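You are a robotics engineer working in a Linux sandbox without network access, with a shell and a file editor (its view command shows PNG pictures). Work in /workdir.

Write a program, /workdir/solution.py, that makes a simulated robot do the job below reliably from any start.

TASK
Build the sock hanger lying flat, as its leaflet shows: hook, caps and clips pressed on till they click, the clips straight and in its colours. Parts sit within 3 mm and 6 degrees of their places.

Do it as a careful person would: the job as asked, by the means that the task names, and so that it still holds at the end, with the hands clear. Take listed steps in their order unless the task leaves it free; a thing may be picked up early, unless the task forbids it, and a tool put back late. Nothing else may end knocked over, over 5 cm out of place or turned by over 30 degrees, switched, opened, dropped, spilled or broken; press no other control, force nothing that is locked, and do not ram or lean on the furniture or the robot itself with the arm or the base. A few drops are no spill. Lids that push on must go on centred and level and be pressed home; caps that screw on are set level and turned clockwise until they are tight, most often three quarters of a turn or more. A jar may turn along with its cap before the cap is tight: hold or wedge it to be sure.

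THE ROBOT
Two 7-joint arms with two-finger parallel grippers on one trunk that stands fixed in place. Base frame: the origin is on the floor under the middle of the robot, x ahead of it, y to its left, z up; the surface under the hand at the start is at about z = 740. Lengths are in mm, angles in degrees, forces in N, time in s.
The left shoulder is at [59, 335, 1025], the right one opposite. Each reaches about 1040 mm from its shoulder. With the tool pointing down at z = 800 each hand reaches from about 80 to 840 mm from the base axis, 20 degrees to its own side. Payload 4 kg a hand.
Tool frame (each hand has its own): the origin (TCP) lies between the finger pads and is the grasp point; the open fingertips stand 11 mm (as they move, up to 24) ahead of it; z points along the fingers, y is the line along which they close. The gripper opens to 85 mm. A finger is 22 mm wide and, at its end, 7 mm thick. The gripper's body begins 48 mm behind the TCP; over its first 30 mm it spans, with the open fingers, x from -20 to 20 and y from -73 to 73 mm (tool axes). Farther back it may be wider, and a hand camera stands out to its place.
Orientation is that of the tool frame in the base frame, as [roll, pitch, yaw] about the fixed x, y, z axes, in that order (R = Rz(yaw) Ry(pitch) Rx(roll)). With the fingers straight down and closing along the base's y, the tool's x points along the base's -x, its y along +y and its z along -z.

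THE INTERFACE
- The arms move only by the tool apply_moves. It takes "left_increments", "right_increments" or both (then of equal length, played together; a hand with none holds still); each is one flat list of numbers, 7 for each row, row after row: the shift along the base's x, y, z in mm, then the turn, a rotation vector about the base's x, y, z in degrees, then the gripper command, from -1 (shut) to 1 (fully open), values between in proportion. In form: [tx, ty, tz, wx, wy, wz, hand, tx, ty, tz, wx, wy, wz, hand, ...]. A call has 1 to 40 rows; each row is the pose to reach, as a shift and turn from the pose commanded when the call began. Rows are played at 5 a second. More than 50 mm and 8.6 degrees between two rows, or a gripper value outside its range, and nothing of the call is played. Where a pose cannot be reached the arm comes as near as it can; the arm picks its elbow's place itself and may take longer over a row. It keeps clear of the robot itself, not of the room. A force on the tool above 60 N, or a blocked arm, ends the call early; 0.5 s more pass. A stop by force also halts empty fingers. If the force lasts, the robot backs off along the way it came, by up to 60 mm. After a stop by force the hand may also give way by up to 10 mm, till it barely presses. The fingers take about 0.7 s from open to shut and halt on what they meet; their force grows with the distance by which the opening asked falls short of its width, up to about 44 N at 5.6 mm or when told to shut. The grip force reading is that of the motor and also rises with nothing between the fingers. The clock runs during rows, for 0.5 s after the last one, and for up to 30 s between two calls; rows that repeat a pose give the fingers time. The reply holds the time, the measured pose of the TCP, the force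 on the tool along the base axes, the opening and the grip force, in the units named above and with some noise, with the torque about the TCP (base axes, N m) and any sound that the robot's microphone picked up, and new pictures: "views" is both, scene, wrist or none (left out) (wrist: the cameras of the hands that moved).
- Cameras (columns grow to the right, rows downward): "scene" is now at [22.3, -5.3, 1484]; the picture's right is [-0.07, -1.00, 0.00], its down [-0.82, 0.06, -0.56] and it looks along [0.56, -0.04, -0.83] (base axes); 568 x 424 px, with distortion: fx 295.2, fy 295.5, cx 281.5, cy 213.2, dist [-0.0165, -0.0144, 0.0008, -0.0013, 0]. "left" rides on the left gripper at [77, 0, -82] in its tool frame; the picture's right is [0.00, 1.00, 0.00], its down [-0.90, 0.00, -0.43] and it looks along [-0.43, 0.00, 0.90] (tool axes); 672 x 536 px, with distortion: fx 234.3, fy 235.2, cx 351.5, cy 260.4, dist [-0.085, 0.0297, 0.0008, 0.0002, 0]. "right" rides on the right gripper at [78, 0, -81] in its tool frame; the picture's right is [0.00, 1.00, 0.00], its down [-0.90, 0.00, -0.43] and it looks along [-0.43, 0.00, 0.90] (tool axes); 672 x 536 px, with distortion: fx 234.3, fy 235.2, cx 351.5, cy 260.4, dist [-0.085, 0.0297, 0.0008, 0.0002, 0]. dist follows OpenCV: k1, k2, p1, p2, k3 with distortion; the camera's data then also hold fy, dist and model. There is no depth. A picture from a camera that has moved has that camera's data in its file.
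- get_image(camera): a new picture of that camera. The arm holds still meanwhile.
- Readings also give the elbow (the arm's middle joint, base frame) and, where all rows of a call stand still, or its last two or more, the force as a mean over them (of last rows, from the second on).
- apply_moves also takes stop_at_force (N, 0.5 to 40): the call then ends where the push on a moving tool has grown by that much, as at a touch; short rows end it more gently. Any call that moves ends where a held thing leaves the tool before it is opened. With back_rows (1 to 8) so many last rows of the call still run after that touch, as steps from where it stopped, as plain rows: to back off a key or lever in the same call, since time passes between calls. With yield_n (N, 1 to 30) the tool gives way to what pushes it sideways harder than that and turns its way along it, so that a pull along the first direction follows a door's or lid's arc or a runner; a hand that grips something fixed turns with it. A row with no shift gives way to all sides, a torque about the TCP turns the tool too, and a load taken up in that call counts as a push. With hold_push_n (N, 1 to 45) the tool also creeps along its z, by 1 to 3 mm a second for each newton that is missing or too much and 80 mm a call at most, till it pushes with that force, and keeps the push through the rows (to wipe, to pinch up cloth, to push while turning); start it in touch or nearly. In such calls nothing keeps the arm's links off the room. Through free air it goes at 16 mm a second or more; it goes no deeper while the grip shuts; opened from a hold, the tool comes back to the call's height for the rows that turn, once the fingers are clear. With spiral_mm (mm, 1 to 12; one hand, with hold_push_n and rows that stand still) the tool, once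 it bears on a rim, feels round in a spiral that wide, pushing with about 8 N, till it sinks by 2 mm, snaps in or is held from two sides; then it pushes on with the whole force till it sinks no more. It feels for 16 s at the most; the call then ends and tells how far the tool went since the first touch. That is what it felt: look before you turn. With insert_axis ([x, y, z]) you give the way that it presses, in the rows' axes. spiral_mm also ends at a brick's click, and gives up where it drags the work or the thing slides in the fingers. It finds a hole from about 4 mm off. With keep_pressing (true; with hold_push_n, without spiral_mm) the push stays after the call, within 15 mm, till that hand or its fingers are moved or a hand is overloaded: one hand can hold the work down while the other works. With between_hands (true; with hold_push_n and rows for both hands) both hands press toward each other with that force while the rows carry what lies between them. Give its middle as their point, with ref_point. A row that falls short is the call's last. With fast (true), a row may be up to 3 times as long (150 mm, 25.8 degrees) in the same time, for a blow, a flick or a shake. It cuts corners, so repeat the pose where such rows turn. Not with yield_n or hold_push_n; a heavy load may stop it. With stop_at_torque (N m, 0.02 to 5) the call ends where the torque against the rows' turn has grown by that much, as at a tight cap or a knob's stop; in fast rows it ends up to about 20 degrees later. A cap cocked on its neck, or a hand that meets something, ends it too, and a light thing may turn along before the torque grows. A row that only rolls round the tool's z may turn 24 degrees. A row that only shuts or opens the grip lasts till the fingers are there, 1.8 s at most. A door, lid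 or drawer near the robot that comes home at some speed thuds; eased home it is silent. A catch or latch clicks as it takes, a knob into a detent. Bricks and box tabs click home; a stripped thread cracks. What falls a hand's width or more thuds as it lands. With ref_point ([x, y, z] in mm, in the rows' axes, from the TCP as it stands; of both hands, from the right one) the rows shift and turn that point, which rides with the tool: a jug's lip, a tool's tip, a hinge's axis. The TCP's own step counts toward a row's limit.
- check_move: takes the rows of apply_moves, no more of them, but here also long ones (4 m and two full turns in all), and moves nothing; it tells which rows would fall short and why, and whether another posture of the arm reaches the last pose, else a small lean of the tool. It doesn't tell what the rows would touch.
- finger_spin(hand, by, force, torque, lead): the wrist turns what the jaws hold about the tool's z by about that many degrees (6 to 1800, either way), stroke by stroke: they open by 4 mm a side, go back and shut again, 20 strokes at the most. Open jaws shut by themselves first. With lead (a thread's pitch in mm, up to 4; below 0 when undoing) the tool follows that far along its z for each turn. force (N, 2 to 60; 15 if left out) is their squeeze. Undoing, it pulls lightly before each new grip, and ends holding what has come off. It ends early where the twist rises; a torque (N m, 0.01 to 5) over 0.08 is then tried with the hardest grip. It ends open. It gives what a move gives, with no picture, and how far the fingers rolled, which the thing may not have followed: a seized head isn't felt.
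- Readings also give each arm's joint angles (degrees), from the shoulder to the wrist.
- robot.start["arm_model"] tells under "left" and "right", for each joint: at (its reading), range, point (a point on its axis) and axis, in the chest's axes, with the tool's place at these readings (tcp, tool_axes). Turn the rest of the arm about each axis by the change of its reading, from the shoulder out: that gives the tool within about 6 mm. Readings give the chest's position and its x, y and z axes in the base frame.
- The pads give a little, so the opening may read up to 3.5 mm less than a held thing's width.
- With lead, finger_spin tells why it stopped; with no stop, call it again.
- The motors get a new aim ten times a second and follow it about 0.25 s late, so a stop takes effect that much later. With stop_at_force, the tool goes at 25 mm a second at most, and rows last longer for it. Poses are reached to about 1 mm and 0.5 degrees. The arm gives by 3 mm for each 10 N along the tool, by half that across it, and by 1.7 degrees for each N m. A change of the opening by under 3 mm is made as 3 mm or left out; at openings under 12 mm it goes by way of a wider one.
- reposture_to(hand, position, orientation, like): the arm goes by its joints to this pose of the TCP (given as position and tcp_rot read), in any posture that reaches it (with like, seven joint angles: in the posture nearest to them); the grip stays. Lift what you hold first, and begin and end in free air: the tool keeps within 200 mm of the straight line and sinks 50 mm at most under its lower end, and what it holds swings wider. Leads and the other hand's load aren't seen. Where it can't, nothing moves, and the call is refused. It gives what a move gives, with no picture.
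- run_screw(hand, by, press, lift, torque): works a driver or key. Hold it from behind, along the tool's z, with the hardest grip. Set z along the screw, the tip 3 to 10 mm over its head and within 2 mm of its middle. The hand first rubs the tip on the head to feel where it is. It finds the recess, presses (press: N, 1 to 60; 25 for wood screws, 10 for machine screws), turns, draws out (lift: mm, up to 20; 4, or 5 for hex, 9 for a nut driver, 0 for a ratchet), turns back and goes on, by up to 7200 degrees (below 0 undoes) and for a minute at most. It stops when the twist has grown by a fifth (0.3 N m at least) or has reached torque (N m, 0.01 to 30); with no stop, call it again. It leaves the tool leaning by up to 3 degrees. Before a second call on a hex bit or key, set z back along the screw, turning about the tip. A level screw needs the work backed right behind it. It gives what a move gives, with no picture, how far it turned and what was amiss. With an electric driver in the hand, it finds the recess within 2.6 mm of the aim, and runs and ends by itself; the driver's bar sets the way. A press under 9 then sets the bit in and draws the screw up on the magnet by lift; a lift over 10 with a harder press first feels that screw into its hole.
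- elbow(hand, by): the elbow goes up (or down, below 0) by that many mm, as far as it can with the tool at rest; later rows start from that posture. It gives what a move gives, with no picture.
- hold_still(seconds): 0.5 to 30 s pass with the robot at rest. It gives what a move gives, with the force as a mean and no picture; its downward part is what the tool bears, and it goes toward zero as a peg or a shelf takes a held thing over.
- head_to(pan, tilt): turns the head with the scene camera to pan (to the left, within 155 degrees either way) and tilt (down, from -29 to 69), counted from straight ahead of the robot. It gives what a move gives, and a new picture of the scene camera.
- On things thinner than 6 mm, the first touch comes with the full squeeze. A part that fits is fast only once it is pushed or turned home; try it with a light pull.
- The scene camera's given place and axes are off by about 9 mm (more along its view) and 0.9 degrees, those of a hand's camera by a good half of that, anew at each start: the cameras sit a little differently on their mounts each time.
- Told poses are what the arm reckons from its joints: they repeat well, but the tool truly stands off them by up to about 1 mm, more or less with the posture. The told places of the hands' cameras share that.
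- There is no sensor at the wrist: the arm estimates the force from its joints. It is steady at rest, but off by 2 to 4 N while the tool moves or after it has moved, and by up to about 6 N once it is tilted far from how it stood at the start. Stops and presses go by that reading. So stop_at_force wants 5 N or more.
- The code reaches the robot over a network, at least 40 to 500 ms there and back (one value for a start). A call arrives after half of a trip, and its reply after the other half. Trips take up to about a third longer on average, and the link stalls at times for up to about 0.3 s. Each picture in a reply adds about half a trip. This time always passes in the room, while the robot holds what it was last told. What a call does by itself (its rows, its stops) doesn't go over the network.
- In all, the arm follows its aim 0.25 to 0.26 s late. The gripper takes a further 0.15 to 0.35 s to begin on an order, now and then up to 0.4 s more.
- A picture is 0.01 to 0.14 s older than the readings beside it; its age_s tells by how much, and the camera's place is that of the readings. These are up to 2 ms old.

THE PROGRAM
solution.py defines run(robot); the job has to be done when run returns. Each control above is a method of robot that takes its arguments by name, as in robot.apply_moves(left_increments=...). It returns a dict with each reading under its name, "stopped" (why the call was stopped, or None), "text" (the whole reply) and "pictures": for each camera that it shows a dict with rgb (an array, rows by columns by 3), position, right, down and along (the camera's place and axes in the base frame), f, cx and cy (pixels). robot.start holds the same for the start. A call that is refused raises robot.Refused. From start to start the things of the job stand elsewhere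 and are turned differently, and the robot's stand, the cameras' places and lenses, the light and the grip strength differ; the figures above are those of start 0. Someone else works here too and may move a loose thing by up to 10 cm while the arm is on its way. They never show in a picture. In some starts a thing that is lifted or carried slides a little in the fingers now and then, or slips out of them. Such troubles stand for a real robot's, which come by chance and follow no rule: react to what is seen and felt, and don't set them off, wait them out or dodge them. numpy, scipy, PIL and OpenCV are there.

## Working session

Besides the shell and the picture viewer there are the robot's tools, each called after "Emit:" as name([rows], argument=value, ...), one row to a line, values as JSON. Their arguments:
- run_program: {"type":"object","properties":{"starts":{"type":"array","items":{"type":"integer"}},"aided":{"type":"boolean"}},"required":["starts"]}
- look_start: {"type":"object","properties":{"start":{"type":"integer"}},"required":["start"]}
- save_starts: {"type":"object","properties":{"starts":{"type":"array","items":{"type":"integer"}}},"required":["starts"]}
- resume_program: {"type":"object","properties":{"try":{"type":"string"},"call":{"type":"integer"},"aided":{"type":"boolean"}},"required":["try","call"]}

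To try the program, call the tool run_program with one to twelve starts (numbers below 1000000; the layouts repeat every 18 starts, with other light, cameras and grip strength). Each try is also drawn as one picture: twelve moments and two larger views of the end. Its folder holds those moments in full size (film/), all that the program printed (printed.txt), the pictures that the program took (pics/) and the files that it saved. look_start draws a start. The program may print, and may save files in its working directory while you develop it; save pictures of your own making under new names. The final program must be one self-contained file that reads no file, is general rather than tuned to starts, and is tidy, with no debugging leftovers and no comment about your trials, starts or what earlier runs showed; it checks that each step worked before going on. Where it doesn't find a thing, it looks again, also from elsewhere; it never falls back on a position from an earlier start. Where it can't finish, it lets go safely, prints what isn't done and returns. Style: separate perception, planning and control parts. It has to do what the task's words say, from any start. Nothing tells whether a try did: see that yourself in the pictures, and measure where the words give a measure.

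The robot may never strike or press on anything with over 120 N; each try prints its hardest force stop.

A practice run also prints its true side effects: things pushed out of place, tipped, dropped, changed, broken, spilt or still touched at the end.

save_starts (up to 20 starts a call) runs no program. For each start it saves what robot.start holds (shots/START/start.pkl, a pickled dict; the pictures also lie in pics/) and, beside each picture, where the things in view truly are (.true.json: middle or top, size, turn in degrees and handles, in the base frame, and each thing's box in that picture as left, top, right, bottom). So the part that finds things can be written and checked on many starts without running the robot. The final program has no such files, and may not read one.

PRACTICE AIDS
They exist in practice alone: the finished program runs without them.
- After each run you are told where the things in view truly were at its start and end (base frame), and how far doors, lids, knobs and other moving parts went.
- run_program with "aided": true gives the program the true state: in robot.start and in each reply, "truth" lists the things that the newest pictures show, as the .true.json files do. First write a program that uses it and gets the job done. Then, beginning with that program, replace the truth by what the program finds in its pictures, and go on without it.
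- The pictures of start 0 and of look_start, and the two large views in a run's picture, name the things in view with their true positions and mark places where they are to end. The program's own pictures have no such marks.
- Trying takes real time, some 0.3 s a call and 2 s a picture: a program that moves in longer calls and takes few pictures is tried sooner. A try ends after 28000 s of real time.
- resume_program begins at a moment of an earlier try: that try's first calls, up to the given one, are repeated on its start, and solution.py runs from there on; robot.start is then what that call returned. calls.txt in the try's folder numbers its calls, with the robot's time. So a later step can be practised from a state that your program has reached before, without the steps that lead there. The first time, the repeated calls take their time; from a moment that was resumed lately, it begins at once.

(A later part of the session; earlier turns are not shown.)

```bash
cd /workdir && cat > sm <<'EOF'
#!/bin/bash
# sm RUN [FROM [N]] : one line per pick / trouble
f=$(ls -d runs/*$1* | tail -1)/log.txt
grep -nE "TROUBLE|INSPECTED|> straighten|> press_with|END|^ *> pick|> lay_down|> mount|> search|loosen|Traceback" $f | awk -F: -v a=${2:-0} '$1>=a' | sed -E "s/ +/ /g; s/; the commanded pose is now the measured one//; s/ t0.0\]/]/g; s/ 749.[0-9] / /g; s/\.[0-9]+//g; s/ s[01] tool\[[-0-9 ]*/ [/; s/> pick G\(//; s/the (left|right) arm was stopped: stopped in//" | awk '/> (lay_down|mount)/{sub(/^[0-9]+: ?> (lay_down|mount)/," ->"); printf "%s",$0; next}{printf "\n%s",$0}' | cut -c1-${W:-170} | head -${3:-70}
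EOF
chmod +x sm; ./sm 019_start3 0 85
```

```text
100:yellow clip r0 [532 119 h-112] [y67 p8 r-0] w18 o44) -> [640 -118 h0]
109: !! TROUBLE  row 15 (right hand): the held thing left the tool
134:blue clip r0 [458 -85 h-164] [y15 p8 r-0] w18 o44) -> [581 -178 h0]
159:yellow clip r0 [642 -102 h-29] [y-29 p8 r-0] w15 o41) -> [652 -118 h0]
182:teal hook r0 [710 -291 h66] [y66 p12 r-0] w15 o31) -> <the hook>
200: > press_with_fingertips <the hook>
229:teal bar r0 [483 124 h0] [y-89 p8 r-0] w27 o53) -> [544 81 h-0]
259:grey link r0 [850 -177 740 h24] [y24 p20 r-0] w12 o38) -> [707 -178 h0]
282:grey link r0 [707 -176 h-1] [y-1 p12 r-0] w12 o28) -> <the right link>
323:grey link r0 [763 501 h57] [y57 p8 r-0] w12 o38) -> [705 505 h0]
346:grey link r0 [706 506 h0] [y0 p12 r-0] w12 o28) -> <the left link>
386:black cap r0 [730 287 h0] [y-0 p12 r-0] w16 o32) -> <the frame's left cap>
422:black cap r0 [807 178 740 h0] [y-0 p12 r-0] w16 o32) -> <the bar's left cap>
458:black cap r0 [662 -228 h0] [y-0 p12 r-0] w16 o32) -> <the frame's right cap>
493:black cap r2 [807 -356 752 h0 t180] [y-60 p50 r-0] w16 o42) -> [620 -329 761 y120 p-76 r-0]
520:black cap r1 [616 -325 757 h-60 t90] [y-60 p-26 r-0] w16 o42) -> [622 -333 757 h-59 t14]
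546:black cap r0 [618 -330 h0] [y-0 p12 r-0] w16 o32) -> <the bar's right cap>
581:yellow clip r0 [653 -118 h-0] [y-0 p12 r-0] w18 o34) -> <the frame's clip 5>
616:blue clip r0 [530 -128 h13] [y13 p12 r-0] w18 o34) -> <the frame's clip 4>
651:blue clip r0 [579 -177 h0] [y0 p12 r-0] w18 o34) -> <the frame's clip 3>
687:red clip r0 [528 323 h-7] [y-7 p4 r-0] w18 o34) -> <the frame's clip 1>
722:yellow clip r0 [685 423 h0] [y0 p12 r-0] w18 o34) -> <the frame's clip 2>
757:red clip r0 [458 449 h89] [y89 p12 r-0] w18 o34) -> <the frame's clip 6>
793:blue clip r0 [608 293 h-147] [y-147 p12 r-0] w18 o34) -> <the bar's clip 1>
828:red clip r0 [614 460 h0] [y0 p12 r-0] w18 o34) -> <the bar's clip 2>
863:blue clip r0 [541 513 h14] [y14 p12 r-0] w18 o34) -> <the bar's clip 6>
899:red clip r0 [569 -388 740 h-30 t13] [y-30 p8 r-0] w20 o46) -> [580 -142 h0]
922:red clip r0 [581 -143 h-1] [y-1 p12 r-0] w18 o34) -> <the bar's clip 5>
957:yellow clip r0 [463 -355 754 h-46 t14] [y-46 p8 r-0] w20 o46) -> [533 -178 h0]
964: !! TROUBLE  row 9 (right hand): the held thing left the tool
990:yellow clip r1 [547 -220 758 h-21 t90] [y-21 p14 r-0] w14 o40) -> [529 -232 760 h-29 t35]
1015:yellow clip r1 [532 -233 758 h-25 t90] [y-25 p14 r-0] w14 o40) -> [529 -232 760 h-29 t35]
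1040:yellow clip r1 [529 -236 758 h-28 t90] [y-28 p14 r-0] w14 o40) -> [529 -232 760 h-29 t35]
1065:yellow clip r1 [531 -232 758 h-21 t90] [y-21 p14 r-0] w14 o40) -> [529 -232 760 h-29 t35]
1090:yellow clip r1 [532 -236 758 h-26 t90] [y-26 p14 r-0] w14 o40) -> [529 -232 760 h-29 t35]
1115:yellow clip r1 [531 -233 758 h-24 t90] [y-24 p14 r-0] w14 o40) -> [529 -232 760 h-29 t35]
1140:yellow clip r1 [531 -230 758 h-20 t90] [y-20 p14 r-0] w14 o40) -> [529 -232 760 h-29 t35]
1165:yellow clip r1 [531 -233 758 h-21 t90] [y-21 p14 r-0] w14 o40) -> [529 -232 760 h-29 t35]
1190:yellow clip r1 [530 -235 758 h-24 t90] [y-24 p14 r-0] w14 o40) -> [529 -232 760 h-29 t35]
1203: !! TROUBLE  row 2 (left hand): the held thing left the tool
1228:yellow clip r1 [530 -250 758 h-13 t90] [y-13 p14 r-0] w14 o40) -> [529 -232 760 h-29 t35]
1253:yellow clip r1 [531 -234 758 h-25 t90] [y-25 p14 r-0] w14 o40) -> [529 -232 760 h-29 t35]
1278:yellow clip r1 [531 -235 758 h-25 t90] [y-25 p14 r-0] w14 o40)
1283: !! TROUBLE  row 6 (left hand): the held thing left the tool
1308:yellow clip r1 [534 -242 758 h-33 t90] [y-33 p14 r-0] w14 o40) -> [529 -232 760 h-29 t35]
1333:yellow clip r1 [530 -234 758 h-25 t90] [y-25 p14 r-0] w14 o40) -> [529 -232 760 h-29 t35]
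1358:yellow clip r1 [532 -233 758 h-23 t90] [y-23 p14 r-0] w14 o40) -> [529 -232 760 h-29 t35]
1383:yellow clip r1 [531 -234 758 h-25 t90] [y-25 p14 r-0] w14 o40) -> [529 -232 760 h-29 t35]
1408:yellow clip r1 [530 -235 758 h-25 t90] [y-25 p14 r-0] w14 o40) -> [529 -232 760 h-29 t35]
1433:yellow clip r1 [530 -235 758 h-26 t90] [y-26 p14 r-0] w14 o40) -> [529 -232 760 h-29 t35]
1458:yellow clip r1 [531 -234 758 h-25 t90] [y-25 p14 r-0] w14 o40) -> [529 -232 760 h-29 t35]
1483:yellow clip r1 [530 -233 758 h-23 t90] [y-23 p14 r-0] w14 o40) -> [529 -232 760 h-29 t35]
1508:yellow clip r1 [530 -235 758 h-25 t90] [y-25 p14 r-0] w14 o40) -> [529 -232 760 h-29 t35]
1533:yellow clip r1 [531 -234 758 h-22 t90] [y-22 p14 r-0] w14 o40) -> [529 -232 760 h-29 t35]
1558:yellow clip r1 [531 -234 758 h-24 t90] [y-24 p14 r-0] w14 o40) -> [529 -232 760 h-29 t35]
1583:yellow clip r1 [532 -232 758 h-22 t90] [y-22 p14 r-0] w14 o40) -> [529 -232 760 h-29 t35]
1608:yellow clip r1 [533 -236 758 h-27 t90] [y-27 p14 r-0] w14 o40) -> [529 -232 760 h-29 t35]
1633:yellow clip r1 [532 -232 758 h-20 t90] [y-20 p14 r-0] w14 o40) -> [529 -232 760 h-29 t35]
1658:yellow clip r1 [531 -234 758 h-24 t90] [y-24 p14 r-0] w14 o40) -> [529 -232 760 h-29 t35]
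1683:yellow clip r1 [532 -232 758 h-23 t90] [y-23 p14 r-0] w14 o40) -> [529 -232 760 h-29 t35]
1708:yellow clip r1 [531 -235 758 h-25 t90] [y-25 p14 r-0] w14 o40) -> [529 -232 760 h-29 t35]
1733:yellow clip r1 [530 -234 758 h-24 t90] [y-24 p14 r-0] w14 o40) -> [529 -232 760 h-29 t35]
1758:yellow clip r1 [531 -238 758 h-28 t90] [y-28 p14 r-0] w14 o40) -> [529 -232 760 h-29 t35]
1783:yellow clip r1 [531 -234 758 h-25 t90] [y-25 p14 r-0] w14 o40) -> [529 -232 760 h-29 t35]
1808:yellow clip r1 [531 -230 758 h-19 t90] [y-19 p14 r-0] w14 o40) -> [529 -232 760 h-29 t35]
1833:yellow clip r1 [532 -233 758 h-24 t90] [y-24 p14 r-0] w14 o40) -> [529 -232 760 h-29 t35]
1858:yellow clip r1 [530 -235 758 h-27 t90] [y-27 p14 r-0] w14 o40) -> [529 -232 760 h-29 t35]
1883:yellow clip r1 [531 -234 758 h-24 t90] [y-24 p14 r-0] w14 o40) -> [529 -232 760 h-29 t35]
1908:yellow clip r1 [531 -235 758 h-25 t90] [y-25 p14 r-0] w14 o40) -> [529 -232 760 h-29 t35]
1933:yellow clip r1 [531 -232 758 h-19 t90] [y-19 p14 r-0] w14 o40) -> [529 -232 760 h-29 t35]
1958:yellow clip r1 [531 -232 758 h-22 t90] [y-22 p14 r-0] w14 o40) -> [529 -232 760 h-29 t35]
1983:yellow clip r1 [532 -232 758 h-21 t90] [y-21 p14 r-0] w14 o40) -> [529 -232 760 h-29 t35]
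2008:yellow clip r1 [529 -232 758 h-26 t90] [y-26 p14 r-0] w14 o40) -> [529 -232 760 h-29 t35]
2033:yellow clip r1 [530 -235 758 h-26 t90] [y-26 p14 r-0] w14 o40) -> [529 -232 760 h-29 t35]
2058:yellow clip r1 [531 -235 758 h-24 t90] [y-24 p14 r-0] w14 o40) -> [529 -232 760 h-29 t35]
2083:yellow clip r1 [532 -232 758 h-23 t90] [y-23 p14 r-0] w14 o40) -> [529 -232 760 h-29 t35]
2108:yellow clip r1 [531 -232 758 h-22 t90] [y-22 p14 r-0] w14 o40) -> [529 -232 760 h-29 t35]
2133:yellow clip r1 [531 -235 758 h-24 t90] [y-24 p14 r-0] w14 o40) -> [529 -232 760 h-29 t35]
2158:yellow clip r1 [532 -234 758 h-23 t90] [y-23 p14 r-0] w14 o40) -> [529 -232 760 h-29 t35]
2183:yellow clip r1 [532 -234 758 h-23 t90] [y-23 p14 r-0] w14 o40) -> [529 -232 760 h-29 t35]
2208:yellow clip r1 [533 -232 758 h-19 t90] [y-19 p14 r-0] w14 o40) -> [529 -232 760 h-29 t35]
2233:yellow clip r1 [530 -235 758 h-24 t90] [y-24 p14 r-0] w14 o40) -> [529 -232 760 h-29 t35]
2258:yellow clip r1 [532 -231 758 h-21 t90] [y-21 p14 r-0] w14 o40) -> [529 -232 760 h-29 t35]
2283:yellow clip r1 [533 -233 758 h-24 t90] [y-24 p14 r-0] w14 o40) -> [529 -232 760 h-29 t35]
```

```bash
cd /workdir && ./sm 019_start3 2283 200 | grep -v "yellow clip r1 .*t35\]$" | head -50; echo; echo ---4; ./sm 019_start4 0 200 | grep -v " clip r[12] .*t35\]$" | head -70
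```

```text
2390: !! TROUBLE  row 3 (left hand): the held thing left the tool
2572: !! TROUBLE  row 3 (left hand): the held thing left the tool
2597:yellow clip r3 [518 -191 763 h180 t180] [y79 p-0 r-0] w18 o44) -> [556 283 770 y0 p-0 r-55]
2621:yellow clip r0 [559 265 h-4] [y-4 p12 r-0] w18 o28) -> <the bar's clip 3>
2661: > press_with_fingertips <the bar's clip 3>
2671: !! TROUBLE the bar's clip 3 didn't click
2719:yellow clip r0 [555 104 758 h0 t6] [y0 p8 r-0] w18 o44) -> [640 -118 752 h0]
3704:yellow clip r1 [535 -194 758 h-2 t90] [y-2 p0 r-0] w14 o40)
3709: !! TROUBLE  row 6 (left hand): the held thing left the tool
3734:yellow clip r0 [542 -219 h-40] [y-40 p12 r-0] w18 o34) -> <the bar's clip 4>
3775: > press_with_fingertips <the bar's clip 4>
3785: !! TROUBLE the bar's clip 4 didn't click
3809:yellow clip r0 [555 61 758 h-0 t6] [y-0 p8 r-0] w18 o44) -> [532 -106 752 h0]
3832:yellow clip r0 [531 -106 h-0] [y-0 p12 r-0] w18 o34) -> <the bar's clip 4>
3876: > press_with_fingertips <the bar's clip 4>
3885: !! TROUBLE the bar's clip 4 didn't click
3909:yellow clip r0 [641 -119 h-4] [y-4 p12 r-0] w18 o34) -> <the bar's clip 4>
3919: !! TROUBLE the fingers have no room at the bar's clip 4 -> [604 -118 h0]
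3953:yellow clip r0 [551 63 758 h-0 t6] [y-0 p8 r-0] w18 o44) -> [604 289 752 h0]
3976:yellow clip r0 [604 290 h0] [y0 p12 r-0] w18 o34) -> <the bar's clip 3>
4019: > press_with_fingertips <the bar's clip 3>
4028: !! TROUBLE the bar's clip 3 didn't click
4052:yellow clip r0 [604 -118 h0] [y0 p12 r-0] w18 o34) -> <the bar's clip 4>
4135: !! TROUBLE the pin for the bar's clip 4 wasn't found
4136:!! TROUBLE too much went wrong
4143:END 2262 calls 4234 s; cpu 158

---4

102:yellow clip r0 [541 165 748 h44] [y44 p8 r-0] w18 o44)
106: !! TROUBLE the fingers missed the yellow clip
129:yellow clip r0 [507 -186 748 h113] [y-66 p8 r-0] w18 o44) -> [622 -357 748 h1]
156:teal hook r0 [619 -262 748 h-34] [y-34 p12 r-0] w15 o31) -> <the hook>
173: > press_with_fingertips <the hook>
200:teal bar r0 [406 -45 748 h-13] [y76 p8 r-0] w27 o53) -> [495 -59 748 h1]
231:grey link r0 [773 -407 744 h54 t5] [y54 p8 r-0] w12 o38) -> [665 -404 753 h1]
254:grey link r0 [664 -405 748 h1] [y1 p12 r-0] w12 o28) -> <the right link>
294:grey link r0 [771 266 744 h158 t5] [y-21 p8 r-0] w12 o38) -> [649 267 753 h1]
317:grey link r0 [649 267 748 h2] [y2 p12 r-0] w12 o28) -> <the left link>
358:black cap r0 [691 192 748 h0] [y-0 p12 r-0] w16 o32) -> <the frame's left cap>
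393:black cap r0 [672 318 748 h0] [y-0 p12 r-0] w16 o32) -> <the bar's left cap>
430:black cap r0 [695 -351 748 h0] [y-0 p12 r-0] w16 o32) -> <the frame's right cap>
467:black cap r2 [759 -276 751 h0 t180] [y-150 p-26 r-0] w16 o42) -> [623 -280 764 y121 p-76 r0]
492:black cap r1 [619 -274 756 h-58 t90] [y-58 p-26 r-0] w16 o42) -> [625 -284 757 h-58 t14]
515:black cap r0 [623 -281 748 h0] [y-0 p12 r-0] w16 o32) -> <the bar's right cap>
550:yellow clip r0 [451 -250 748 h9] [y9 p4 r-0] w18 o34) -> <the frame's clip 5>
560: !! TROUBLE the fingers have no room at the frame's clip 5 -> [620 -261 748 h1]
593:yellow clip r0 [622 -358 748 h1] [y1 p12 r-0] w18 o34) -> <the frame's clip 5>
631:blue clip r0 [511 -324 748 h-169] [y-169 p12 r-0] w18 o34) -> <the frame's clip 4>
672:red clip r0 [416 -480 748 h-175] [y-175 p12 r-0] w18 o34) -> <the frame's clip 6>
711:yellow clip r0 [426 -403 748 h-107] [y-107 p12 r-0] w18 o34) -> <the frame's clip 2>
748:blue clip r0 [582 -430 748 h60] [y60 p12 r-0] w18 o34) -> <the frame's clip 3>
783:red clip r0 [386 267 748 h104] [y104 p12 r-0] w18 o34) -> <the frame's clip 1>
819:yellow clip r0 [458 188 748 h45] [y45 p12 r-0] w18 o34) -> <the bar's clip 3>
857:blue clip r0 [534 277 748 h-1] [y-1 p4 r-0] w18 o34)
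860: !! TROUBLE the fingers met something at the blue clip
886:red clip r0 [556 316 748 h1] [y1 p12 r-0] w18 o34) -> <the bar's clip 2>
921:red clip r0 [552 404 748 h41] [y41 p12 r-0] w18 o34) -> <the bar's clip 5>
1146:blue clip r1 [598 174 758 h9 t90] [y9 p0 r-0] w14 o40)
1151: !! TROUBLE  row 6 (left hand): the held thing left the tool
1319:blue clip r1 [614 139 758 h-2 t90] [y-2 p0 r-0] w14 o40)
1322: !! TROUBLE the fingers met something at the blue clip
1346:blue clip r0 [535 277 748 h-1] [y-1 p4 r-0] w18 o34) -> <the bar's clip 1>
1386:yellow clip r0 [621 -262 748 h1] [y1 p12 r-0] w18 o34) -> <the bar's clip 4>
2075:blue clip r1 [592 -483 758 h-4 t90] [y-6 p-0 r-0] w14 o40)
2080: !! TROUBLE  row 6 (right hand): the held thing left the tool
2546:blue clip r1 [602 -470 758 h10 t90] [y10 p0 r-0] w14 o40)
2551: !! TROUBLE  row 6 (right hand): the held thing left the tool
3511: !! TROUBLE  row 9 (right hand): the held thing left the tool
3536:blue clip r0 [603 -620 739 h-47] [y-47 p20 r-0] w18 o44) -> [685 -476 748 h1]
3559:blue clip r0 [685 -476 748 h1] [y1 p4 r-0] w18 o34) -> <the bar's clip 6>
3624:INSPECTED hook 0 0 h-0; left link 0 -1 h2; frame's left cap 0 0 h0; frame's clip 1 0 0 h-0; frame's clip 2 0 -0 h0; frame's clip 3 0 -0 h-0; right link -0 -1 h2; fra
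3625:> straighten <the right link> -2
3677:INSPECTED hook 0 -0 h-0; left link -0 1 h-0; frame's left cap 0 0 h-0; frame's clip 1 0 0 h-0; frame's clip 2 0 0 h0; frame's clip 3 0 -0 h-0; right link 0 0 h-0; fr
3681:END 1891 calls 3731 s; cpu 141
```

```bash
cd /workdir && ./sm 019_start5 0 300 | grep -v " clip r[12] .*t35\]$" | head -60; echo ---6;  ./sm 019_start6 0 300 | head -50 | grep -v "> <the"; echo ---9;  ./sm 019_start9 0 300 | head -50 | grep -v "> <the"
```

```text
104:yellow clip r0 [649 -69 748 h-4] [y-4 p8 r-0] w18 o44) -> [702 -270 748 h-0]
127:red clip r0 [619 71 748 h-89] [y90 p8 r-0] w18 o44) -> [618 -402 748 h-0]
154:red clip r0 [596 -179 748 h86] [y86 p8 r-0] w18 o44) -> [594 -258 748 h-0]
177:teal hook r0 [730 -316 748 h-0] [y-0 p12 r-0] w15 o31) -> <the hook>
194: > press_with_fingertips <the hook>
221:teal bar r0 [526 -66 748 h-0] [y89 p8 r-0] w27 o53) -> [595 -67 748 h-0]
253:grey link r0 [848 -498 739 h92] [y-92 p31 r15] w12 o28)
261: !! TROUBLE the fingers missed the grey link
264: !! TROUBLE  row 4 (right hand): the held thing left the tool
289:grey link r0 [728 355 748 h173] [y-6 p12 r-0] w12 o28) -> <the left link>
329:grey link r0 [843 -496 744 h97 t12] [y-85 p41 r10] w14 o40)
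335: !! TROUBLE the fingers missed the grey link
338: !! TROUBLE  row 4 (right hand): the held thing left the tool
364:grey link r0 [856 -495 739 h91] [y89 p-15 r-15] w12 o28) -> [756 -486 748 h-0]
393:grey link r2 [749 -488 758 h2 t111] [y2 p0 r-0] w16 o42) -> [564 170 761 h-0 t35]
418:grey link r1 [573 174 758 h178 t111] [y-1 p14 r-0] w16 o42) -> [564 110 761 h180 t35]
443:grey link r2 [564 118 758 h-0 t111] [y-0 p0 r-0] w16 o42) -> [564 170 761 h-0 t35]
470:grey link r1 [566 177 758 h176 t111] [y-3 p14 r-0] w16 o42) -> [564 110 761 h180 t35]
495:grey link r1 [566 118 758 h176 t111] [y-4 p-0 r-0] w16 o42) -> [538 -113 761 h60 t35]
524:grey link r1 [544 -115 758 h57 t111] [y57 p0 r-0] w16 o42) -> [538 79 761 h60 t35]
547:grey link r1 [547 73 758 h58 t111] [y58 p-0 r-0] w16 o42) -> [538 79 761 h60 t35]
570:grey link r1 [548 72 758 h59 t111] [y59 p0 r-0] w16 o42) -> [538 79 761 h60 t35]
593:grey link r1 [541 67 758 h55 t111] [y55 p0 r-0] w16 o42) -> [538 79 761 h60 t35]
616:grey link r1 [548 69 758 h54 t111] [y54 p-0 r-0] w16 o42) -> [538 79 761 h60 t35]
639:grey link r1 [545 74 758 h60 t111] [y60 p0 r-0] w16 o42) -> [538 79 761 h60 t35]
662:grey link r2 [552 56 758 h51 t111] [y51 p-0 r-0] w16 o42) -> [564 170 761 h-0 t35]
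687:grey link r1 [573 181 758 h3 t111] [y3 p14 r-0] w16 o42) -> [538 151 761 h60 t35]
712:grey link r1 [547 145 758 h59 t111] [y59 p0 r-0] w16 o42) -> [550 137 761 h90 t35]
735:grey link r1 [557 136 758 h90 t111] [y-89 p-0 r-0] w16 o42) -> [551 147 761 h150 t35]
763:grey link r1 [553 153 758 h154 t111] [y-25 p0 r-0] w16 o42) -> [551 147 761 h150 t35]
792:grey link r1 [554 154 758 h152 t111] [y-27 p0 r-0] w16 o42) -> [551 147 761 h150 t35]
821:grey link r1 [554 151 758 h158 t111] [y-21 p0 r-0] w16 o42) -> [551 147 761 h150 t35]
850:grey link r1 [554 150 758 h155 t111] [y-24 p-0 r-0] w16 o42) -> [551 147 761 h150 t35]
877:grey link r1 [554 154 758 h158 t111] [y-21 p-0 r-0] w16 o42) -> [551 147 761 h150 t35]
906:grey link r1 [555 156 758 h155 t111] [y-24 p0 r-0] w16 o42) -> [551 147 761 h150 t35]
933:grey link r1 [555 152 758 h157 t111] [y-23 p-0 r-0] w16 o42) -> [551 147 761 h150 t35]
962:grey link r1 [554 151 758 h148 t111] [y-31 p0 r-0] w16 o42) -> [551 147 761 h150 t35]
991:grey link r1 [555 152 758 h153 t111] [y-26 p0 r-0] w16 o42) -> [551 147 761 h150 t35]
1020:grey link r1 [554 150 758 h155 t111] [y-24 p-0 r-0] w16 o42) -> [551 147 761 h150 t35]
1049:grey link r1 [555 152 758 h155 t111] [y-24 p0 r-0] w16 o42) -> [551 147 761 h150 t35]
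1078:grey link r1 [555 153 758 h153 t111] [y-26 p0 r-0] w16 o42) -> [551 147 761 h150 t35]
1107:grey link r1 [557 154 758 h156 t111] [y-23 p-0 r-0] w16 o42) -> [538 -125 761 h60 t35]
1136:grey link r1 [549 -129 758 h61 t111] [y61 p0 r-0] w16 o42) -> [538 79 761 h60 t35]
1159:grey link r1 [547 70 758 h52 t111] [y52 p0 r-0] w16 o42) -> [538 79 761 h60 t35]
1182:grey link r1 [546 72 758 h53 t111] [y53 p0 r-0] w16 o42) -> [538 79 761 h60 t35]
1205:grey link r1 [547 72 758 h54 t111] [y54 p-0 r-0] w16 o42) -> [538 79 761 h60 t35]
1228:grey link r1 [543 74 758 h59 t111] [y59 p0 r-0] w16 o42) -> [538 79 761 h60 t35]
1255:grey link r1 [545 75 758 h59 t111] [y59 p-0 r-0] w16 o42) -> [538 79 761 h60 t35]
1278:grey link r1 [546 74 758 h55 t111] [y55 p0 r-0] w16 o42) -> [538 79 761 h60 t35]
1301:grey link r1 [546 74 758 h59 t111] [y59 p-0 r-0] w16 o42) -> [538 79 761 h60 t35]
1324:grey link r1 [547 69 758 h54 t111] [y54 p-0 r-0] w16 o42) -> [538 79 761 h60 t35]
1347:grey link r1 [543 77 758 h56 t111] [y56 p-0 r-0] w16 o42) -> [538 79 761 h60 t35]
1370:grey link r1 [547 73 758 h57 t111] [y57 p0 r-0] w16 o42) -> [538 79 761 h60 t35]
1393:grey link r1 [546 76 758 h59 t111] [y59 p0 r-0] w16 o42) -> [538 79 761 h60 t35]
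1416:grey link r1 [544 76 758 h59 t111] [y59 p0 r-0] w16 o42) -> [538 79 761 h60 t35]
1439:grey link r1 [546 74 758 h58 t111] [y58 p-0 r-0] w16 o42) -> [538 79 761 h60 t35]
1462:grey link r1 [546 75 758 h59 t111] [y59 p0 r-0] w16 o42) -> [538 79 761 h60 t35]
1485:grey link r1 [547 77 758 h59 t111] [y59 p-0 r-0] w16 o42) -> [538 79 761 h60 t35]
1508:grey link r1 [543 70 758 h57 t111] [y57 p0 r-0] w16 o42) -> [538 79 761 h60 t35]
---6

102:red clip r0 [566 41 748 h175] [y-4 p8 r-0] w18 o44) -> [684 -308 748 h30]
125:red clip r0 [592 92 748 h-177] [y2 p8 r-0] w18 o44) -> [573 -401 748 h-60]
151:red clip r0 [597 -163 748 h127] [y-52 p8 r-0] w18 o44) -> [612 -440 748 h30]
177:teal hook r0 [825 -180 748 h120] [y-59 p42 r-0] w51 o77) -> [541 -103 748 h60]
226: > press_with_fingertips <the hook>
253:teal bar r2 [470 -10 748 h-1 t90] [y88 p0 r-0] w10 o36) -> [585 -138 759 h-150 t35]
280:teal bar r0 [580 -140 748 h-150] [y-60 p8 r-0] w27 o53) -> [593 -70 748 h0]
357:grey link r0 [783 -471 748 h124] [y-55 p8 r-0] w12 o38) -> [540 -197 748 h-90]
526:black cap r1 [836 -45 747 h-1 t90] [y-1 p42 r-0] w16 o42) -> [534 27 756 h30 t90]
551:black cap r1 [533 26 756 h29 t90] [y29 p-26 r-0] w16 o42) -> [538 30 757 h30 t14]
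740: !! TROUBLE  row 9 (left hand): the held thing left the tool
765:blue clip r0 [615 184 748 h68] [y68 p12 r-0] w18 o34)
770: !! TROUBLE  row 6 (left hand): the held thing left the tool
1068: !! TROUBLE  row 3 (right hand): the held thing left the tool
1195:INSPECTED hook 0 0 h1; left link 0 3 h-3; frame's left cap 0 0 h0; frame's clip 1 0 0 h-0; frame's clip 2 0 0 h0; frame's clip 3 0 -0 h-0; right link 0 2 h-2; frame'
1196:> straighten <the right link> 3
1247:INSPECTED hook 0 0 h1; left link 0 -0 h1; frame's left cap 0 0 h-0; frame's clip 1 0 0 h-0; frame's clip 2 0 -0 h0; frame's clip 3 0 -0 h-0; right link 0 -0 h-0; fra
1251:END 645 calls 1136 s; cpu 78
---9

103:yellow clip r0 [457 18 h-130] [y49 p8 r-0] w18 o44) -> [674 -252 h0]
128:red clip r0 [488 115 h-157] [y22 p8 r-0] w18 o44) -> [614 -300 h0]
153:yellow clip r0 [453 186 h73] [y73 p8 r-0] w18 o44) -> [476 236 h30]
176:blue clip r0 [526 -53 h62] [y62 p8 r-0] w18 o44) -> [680 -123 h30]
199:teal hook r0 [727 -15 h-107] [y73 p8 r-0] w51 o77) -> [468 -60 h0]
242: > press_with_fingertips <the hook>
271:teal bar r0 [361 76 740 h-175] [y-85 p8 r-0] w27 o43) -> [494 37 h-0]
370:> search () <function Builder.search.<locals>.<lambda> at 0x7fdadddd0900>
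425:> search () <function Builder.search.<locals>.<lambda> at 0x7fdadddd0680>
504:grey link r0 [735 -341 746 h99 t20] [y-80 p8 r-0] w15 o41) -> [668 -336 h30]
945: !! TROUBLE  row 6 (right hand): the held thing left the tool
976:blue clip r0 [539 -86 764 h7 t6] [y7 p-28 r-0] w15 o41) -> [560 -201 h-30]
1242:INSPECTED hook 0 0 h-1; left link 0 3 h-3; frame's left cap 0 0 h0; frame's clip 1 0 0 h0; frame's clip 2 0 -0 h0; frame's clip 3 0 -0 h0; right link 0 3 h-3; frame'
1243:> straighten <the right link> 3
1294:INSPECTED hook 0 0 h-1; left link 0 -0 h1; frame's left cap 0 0 h-0; frame's clip 1 0 0 h0; frame's clip 2 0 0 h0; frame's clip 3 0 -0 h0; right link -0 -0 h-0; fram
1298:END 651 calls 1296 s; cpu 109
```

```bash
cd /workdir && ./lg 019_start4 543 562; ./lg 019_start4 848 886;  ./lg 019_start4 950 975
```

```text
> look_at yellow clip r0 [450.4 -250.6 748.8 h9.6] s0.81 9.57
 #278 578s r 4 [398.6 -259.5 838.4 y9.3 p12.2 r-0.1] F [-0. 2. -2.] w85.2
 #279 picture 280_right
 observe view280 [ 408.94 -257.55 755.8 ] 110 (0.4s)
 fresh yellow clip r0 [451.0 -250.6 748.8 h9.5] s0.77 moved [0.68 0.02 0. ]
< next_plan Plan(right G(yellow clip r0 [451.0 -250.6 748.8 h9.5] s0.77 tool[428.0 -254.4 776.1 y9.5 p4.0 r-0.0] w18.6 o34.6) -> <the frame's clip 5>) (0.0s)
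> pick G(yellow clip r0 [451.0 -250.6 748.8 h9.5] s0.77 tool[428.0 -254.4 776.1 y9.5 p4.0 r-0.0] w18.6 o34.6)
 #280 581s r 6 [427.7 -254.6 799.5 y9.7 p3.9 r0.1] F [-2. 0. -1.] w34.5
 #281 583s r 7 [428.5 -254.6 775.9 y9.7 p3.9 r0.0] F [-3. 0. 0.] w34.5 s8
 #282 584s r 1 [428.7 -254.6 776.2 y9.7 p4.0 r-0.0] F [-3. -0. -0.] w18.5
 #283 587s r 6 [428.8 -254.3 818.4 y9.6 p4.0 r-0.0] F [-0. -1. -3.] w18.5
> mount <the frame's clip 5>
 #284 589s r 8 [556.3 -127.6 798.2 y1.4 p4.3 r-0.0] F [ 0. 2. -1.] w18.5
 #285 picture 286_right
 held yellow clip r0 [577.8 -127.6 770.4 h0.4 t0.3] s0.66 moved [-1.37 -0.43 -0.47] [ 0.04 -0.04 -0.81]
 track frame 0.92 [593.8 -58.9 748.8 h1.1] moved [0.3 -0.7 0.0 h0.1]
 !! TROUBLE the fingers have no room at the frame's clip 5
> recover
 #286 591s r 1 [556.3 -127.8 798.3 y1.4 p4.2 r-0.0] F [ 0. 1. -1.] w18.5
#441 900s r 12 [249.2 -399.4 999.0 y0.2 p-0.1 r-0.0] F [-2. 1. -3.] w84.8
> look_at blue clip r0 [535.3 277.9 748.8 h-1.9] s0.84 -1.95
 #442 903s l 8 [482.8 279.6 837.5 y-1.8 p11.9 r-0.1] F [-0. 0. -0.] w85.2
 #443 picture 444_left
 observe view444 [493.29 279.29 755.8 ] 110 (0.5s)
 fresh red clip r0 [557.0 316.3 748.8 h1.1] s0.82 moved [ 0.51 -0.57 0. ]
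 fresh blue clip r0 [534.6 277.6 748.8 h-1.8] s0.85 moved [-0.62 -0.3 0. ]
< next_plan Plan(left G(blue clip r0 [534.6 277.6 748.8 h-1.8] s0.85 tool[511.3 278.3 776.1 y-1.8 p4.0 r-0.0] w18.6 o34.6) -> <the bar's clip 1>) (0.0s)
> pick G(blue clip r0 [534.6 277.6 748.8 h-1.8] s0.85 tool[511.3 278.3 776.1 y-1.8 p4.0 r-0.0] w18.6 o34.6)
 #444 906s l 6 [511.3 278.7 800.0 y-1.8 p3.9 r-0.1] F [-1. 0. 1.] w35.2
 #445 908s l 7 [511.9 278.5 780.3 y-1.8 p3.9 r-0.1] F [-2. 1. 2.] w35.2 s8 STOP es on the row's line, as far along as the tool got
 !! TROUBLE the fingers met something at the blue clip
> recover
 #446 910s l 4 [511.8 278.2 815.1 y-1.8 p4.0 r-0.2] F [-1. 0. 0.] w35.2
 > review
 #447 913s l 9 [537.0 -56.7 942.0 y-0.0 p9.9 r-0.0] F [-1. 1. 1.] w85.2
 #448 picture 449_left
 track frame 0.95 [598.7 -55.1 748.8 h1.2] moved [0.0 -0.2 0.0 h-0.0]
 track bar 0.96 [502.4 -61.8 748.8 h1.2] moved [0.8 -0.0 0.0 h-0.0]
 track frame 0.95 [598.7 -55.1 748.8 h1.2] moved [-0.0 0.0 0.0 h-0.0]
 track bar 0.96 [502.5 -61.8 748.8 h1.2] moved [0.0 -0.0 0.0 h0.0]
 observe view449 [558.65 -55.78 748.8 ] 240 (0.2s)
 #449 917s l 9 [513.1 278.8 874.8 y0.2 p12.1 r-0.1] F [ 0. -0. 0.] w85.2
 #450 picture 451_left
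 observe view451 [511.9 278.5 748.8] 170 (0.6s)
 fresh red clip r0 [556.9 316.0 748.8 h1.3] s0.86 moved [-0.14 -0.32 0. ]
 fresh blue clip r0 [534.3 277.2 748.8 h-1.7] s0.85 moved [-0.32 -0.34 0. ]
< next_plan Plan(left G(red clip r0 [556.9 316.0 748.8 h1.3] s0.86 tool[530.4 315.4 777.2 y1.3 p12.0 r-0.0] w18.6 o34.6) -> <the bar's clip 2>) (0.0s)
> look_at red clip r0 [556.9 316.0 748.8 h1.3] s0.86 1.33
 #451 919s l 3 [504.7 315.0 837.7 y1.2 p12.0 r-0.0] F [-0. 1. -0.] w85.2
 #452 picture 453_left
 observe view453 [514.87 315.01 755.8 ] 110 (0.4s)
 fresh red clip r0 [556.9 316.0 748.8 h1.4] s0.79 moved [ 0.02 -0.04 0. ]
 fresh blue clip r0 [534.5 277.0 748.8 h-1.8] s0.75 moved [ 0.18 -0.24 0. ]
< next_plan Plan(left G(red clip r0 [556.9 316.0 748.8 h1.4] s0.79 tool[530.5 315.3 777.2 y1.4 p12.0 r-0.0] w18.6 o34.6) -> <the bar's clip 2>) (0.0s)
> pick G(red clip r0 [556.9 316.0 748.8 h1.4] s0.79 tool[530.5 315.3 777.2 y1.4 p12.0 r-0.0] w18.6 o34.6)
< next_plan Plan(left G(blue clip r1 [357.2 305.8 h-97.9 t90.0] s0.79 tool[353.6 330.6 772.6 y82.1 p-0.0 r-0.0] w14.0 o40.0) -> [582.0 175.8 759.7 h-28.7 t35.0]) (0.4s)
> look_at blue clip r1 [357.2 305.8 h-97.9 t90.0] s0.79 82.11
 #490 996s l 12 [354.1 338.2 831.7 y82.3 p12.2 r-0.4] F [-0. 0. 0.] w85.2
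 #491 picture 492_left
 observe view492 [356.05 348.38 ] 110 (0.2s)
 fresh blue clip r1 [357.6 306.3 h-97.4 t90.0] s0.92 moved [0.42 0.53 0. ]
< next_plan Plan(left G(blue clip r1 [357.6 306.3 h-97.4 t90.0] s0.92 tool[353.8 331.0 772.6 y82.6 p0.0 r-0.0] w14.0 o40.0) -> [582.0 175.8 759.7 h-28.7 t35.0]) (0.2s)
> pick G(blue clip r1 [357.6 306.3 h-97.4 t90.0] s0.92 tool[353.8 331.0 772.6 y82.6 p0.0 r-0.0] w14.0 o40.0)
 #492 998s l 6 [353.6 330.8 796.1 y82.5 p0.0 r0.2] F [-0. 0. 2.] w40.8
 #493 1001s l 7 [353.8 331.2 772.4 y82.5 p0.0 r0.2] F [-0. 0. 1.] w40.8 s8
 #494 1002s l 1 [353.9 331.2 772.7 y82.5 p-0.0 r0.1] F [-0. 0. 1.] w13.5
 #495 1005s l 7 [354.5 331.5 824.1 y82.5 p-0.0 r0.0] F [-1. 0. 0.] w13.5
> lay_down [582.0 175.8 759.7 h-28.7 t35.0]
 #496 1009s l 17 [567.9 201.2 837.4 y151.3 p-0.2 r55.0] F [ 1. -0. 1.] w13.5
 #497 picture 498_left
 held blue clip r1 [581.6 175.0 818.2 h-27.4 t35.2] s0.91 moved [ 0.35 -0.94 0.79] [ 0.07 -0.33 1.24]
 observe view498 [543.26 192.44 765.46] 100 (0.2s)
 #498 1011s l 2 [569.6 201.4 801.1 y150.7 p0.8 r55.0] F [ 1. -1. 1.] w13.5
 #499 1014s l 7 [568.8 202.3 779.5 y150.7 p0.9 r55.0] F [ 1. -1. 0.] w13.5 s8
 #500 1015s l 1 [568.8 202.3 779.7 y150.7 p0.9 r55.0] F [ 1. -1. 0.] w22.8
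 #501 1018s l 9 [577.4 218.0 838.2 y150.7 p0.9 r55.0] F [1. 0. 0.] w22.8
< next_plan Plan(left G(blue clip r0 [579.7 172.5 748.8 h-28.8] s0.92 tool[556.6 185.2 777.2 y-28.8 p12.0 r-0.0] w18.6 o34.6) -> <the bar's clip 1>) (0.0s)
> look_at blue clip r0 [579.7 172.5 748.8 h-28.8] s0.92 -28.80
```

```bash
cd /workdir && ./lg 019_start3 2580 2672 | grep -E "picture|fresh|new|held|seat|TROUBLE|H[0-9]|STOP" ; ./lg 019_start3 3710 3740 | grep -E "picture|fresh|new|held|seat|TROUBLE"; ./lg 019_start3 3820 3840 | grep -E "picture|fresh|new|held|seat|TROUBLE"; grep -n "68\b" runs/019_start3/calls.txt | grep -i force | head -3; tail -3 runs/019_start3/calls.txt | cut -c1-300
```

```text
 #1386 picture 1387_left
 new yellow clip r3 [518.2 -191.4 763.0 h90.0 t180.0] s0.78
 #1388 picture 1389_left
 fresh yellow clip r3 [518.7 -191.9 763.0 h180.0 t180.0] s0.79 moved [ 0.49 -0.52 0. ]
 #1395 picture 1396_left
 held yellow clip r3 [557.2 281.7 828.0 h-0.6 t125.1] s0.77 moved [0.4 0.57 0.69] [ 0.18 -0.71 0.59]
 #1401 picture 1402_left
 fresh yellow clip r0 [559.0 265.7 h-4.6] s0.71 moved [ 2.93 -18.67 -9.3 ]
 #1407 picture 1408_left
 held yellow clip r0 [539.8 102.8 766.6 h-0.1 t4.1] s0.68 moved [-0.33 -0.1 -3.97] [ 0.15 4.19 -0.27]
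 #1410 2654s l 9 [527.8 102.3 786.2 y-0.0 p16.0 r-0.1] F [-1. 0. -0.] w18.4 s8 STOP es on the row's line, as far along as the tool got
 #1414 2661s l 9 [526.5 103.4 786.0 y-0.0 p16.0 r-0.1] F [-2. -1. -1.] w18.4 s8 STOP es on the row's line, as far along as the tool got
 #1417 2666s l 9 [528.1 103.6 786.2 y-0.0 p16.0 r-0.1] F [-1. -2. -0.] w18.4 s8 STOP es on the row's line, as far along as the tool got
 #1421 picture 1422_left
 held yellow clip r0 [538.9 102.9 768.6 h0.1 t0.9] s0.70 moved [-0.6 0. -2.11] [ 0.07 1.01 -0.01]
 #1425 2678s l 9 [527.7 104.1 785.7 y0.2 p16.9 r-0.2] F [-0. 1. -0.] w18.4 s8 STOP es on the row's line, as far along as the tool got
 #1426 2680s l 6 [527.6 104.0 785.7 y0.2 p17.2 r-0.2] F [ 0. 1. -0.] w18.4 s8 STOP es on the row's line, as far along as the tool got
 #1427 2683s l 8 [527.5 104.0 785.3 y0.1 p17.8 r-0.4] F [-1. -0. 35.] w18.4 H32
 #1428 2685s l 8 [525.5 104.6 775.6 y-0.1 p16.6 r-0.0] F [ 1. -3. 44.] w18.4 H45 STOP stop)
 #1433 picture 1434_left
 seat the bar's clip 3 [-2.2 -0.2 0.0 h0.0]
 #1437 2701s l 11 [542.2 104.6 796.2 y-0.1 p-7.9 r0.1] F [-1. 1. 0.] w0.0 s8 STOP es on the row's line, as far along as the tool got
 !! TROUBLE the bar's clip 3 didn't click
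 #2005 picture 2006_left
 #2007 picture 2008_left
 new yellow clip r0 [543.2 -219.0 h-39.7] s0.71
 #2009 picture 2010_left
 fresh yellow clip r0 [542.6 -219.4 h-40.7] s0.75 moved [-0.63 -0.43 0. ]
 #2065 picture 2066_left
 fresh yellow clip r0 [531.6 -106.8 h-0.1] s0.70 moved [-1.52 -0.01 -0. ]
 #2071 picture 2072_left
 held yellow clip r0 [539.7 62.0 767.2 h0.1 t3.7] s0.67 moved [ 0.23 0.24 -3.56] [-0.05 3.74 0.2 ]
2260 4229.7 s apply_moves
2261 4231.0 s apply_moves
2262 4234.4 s apply_moves
```

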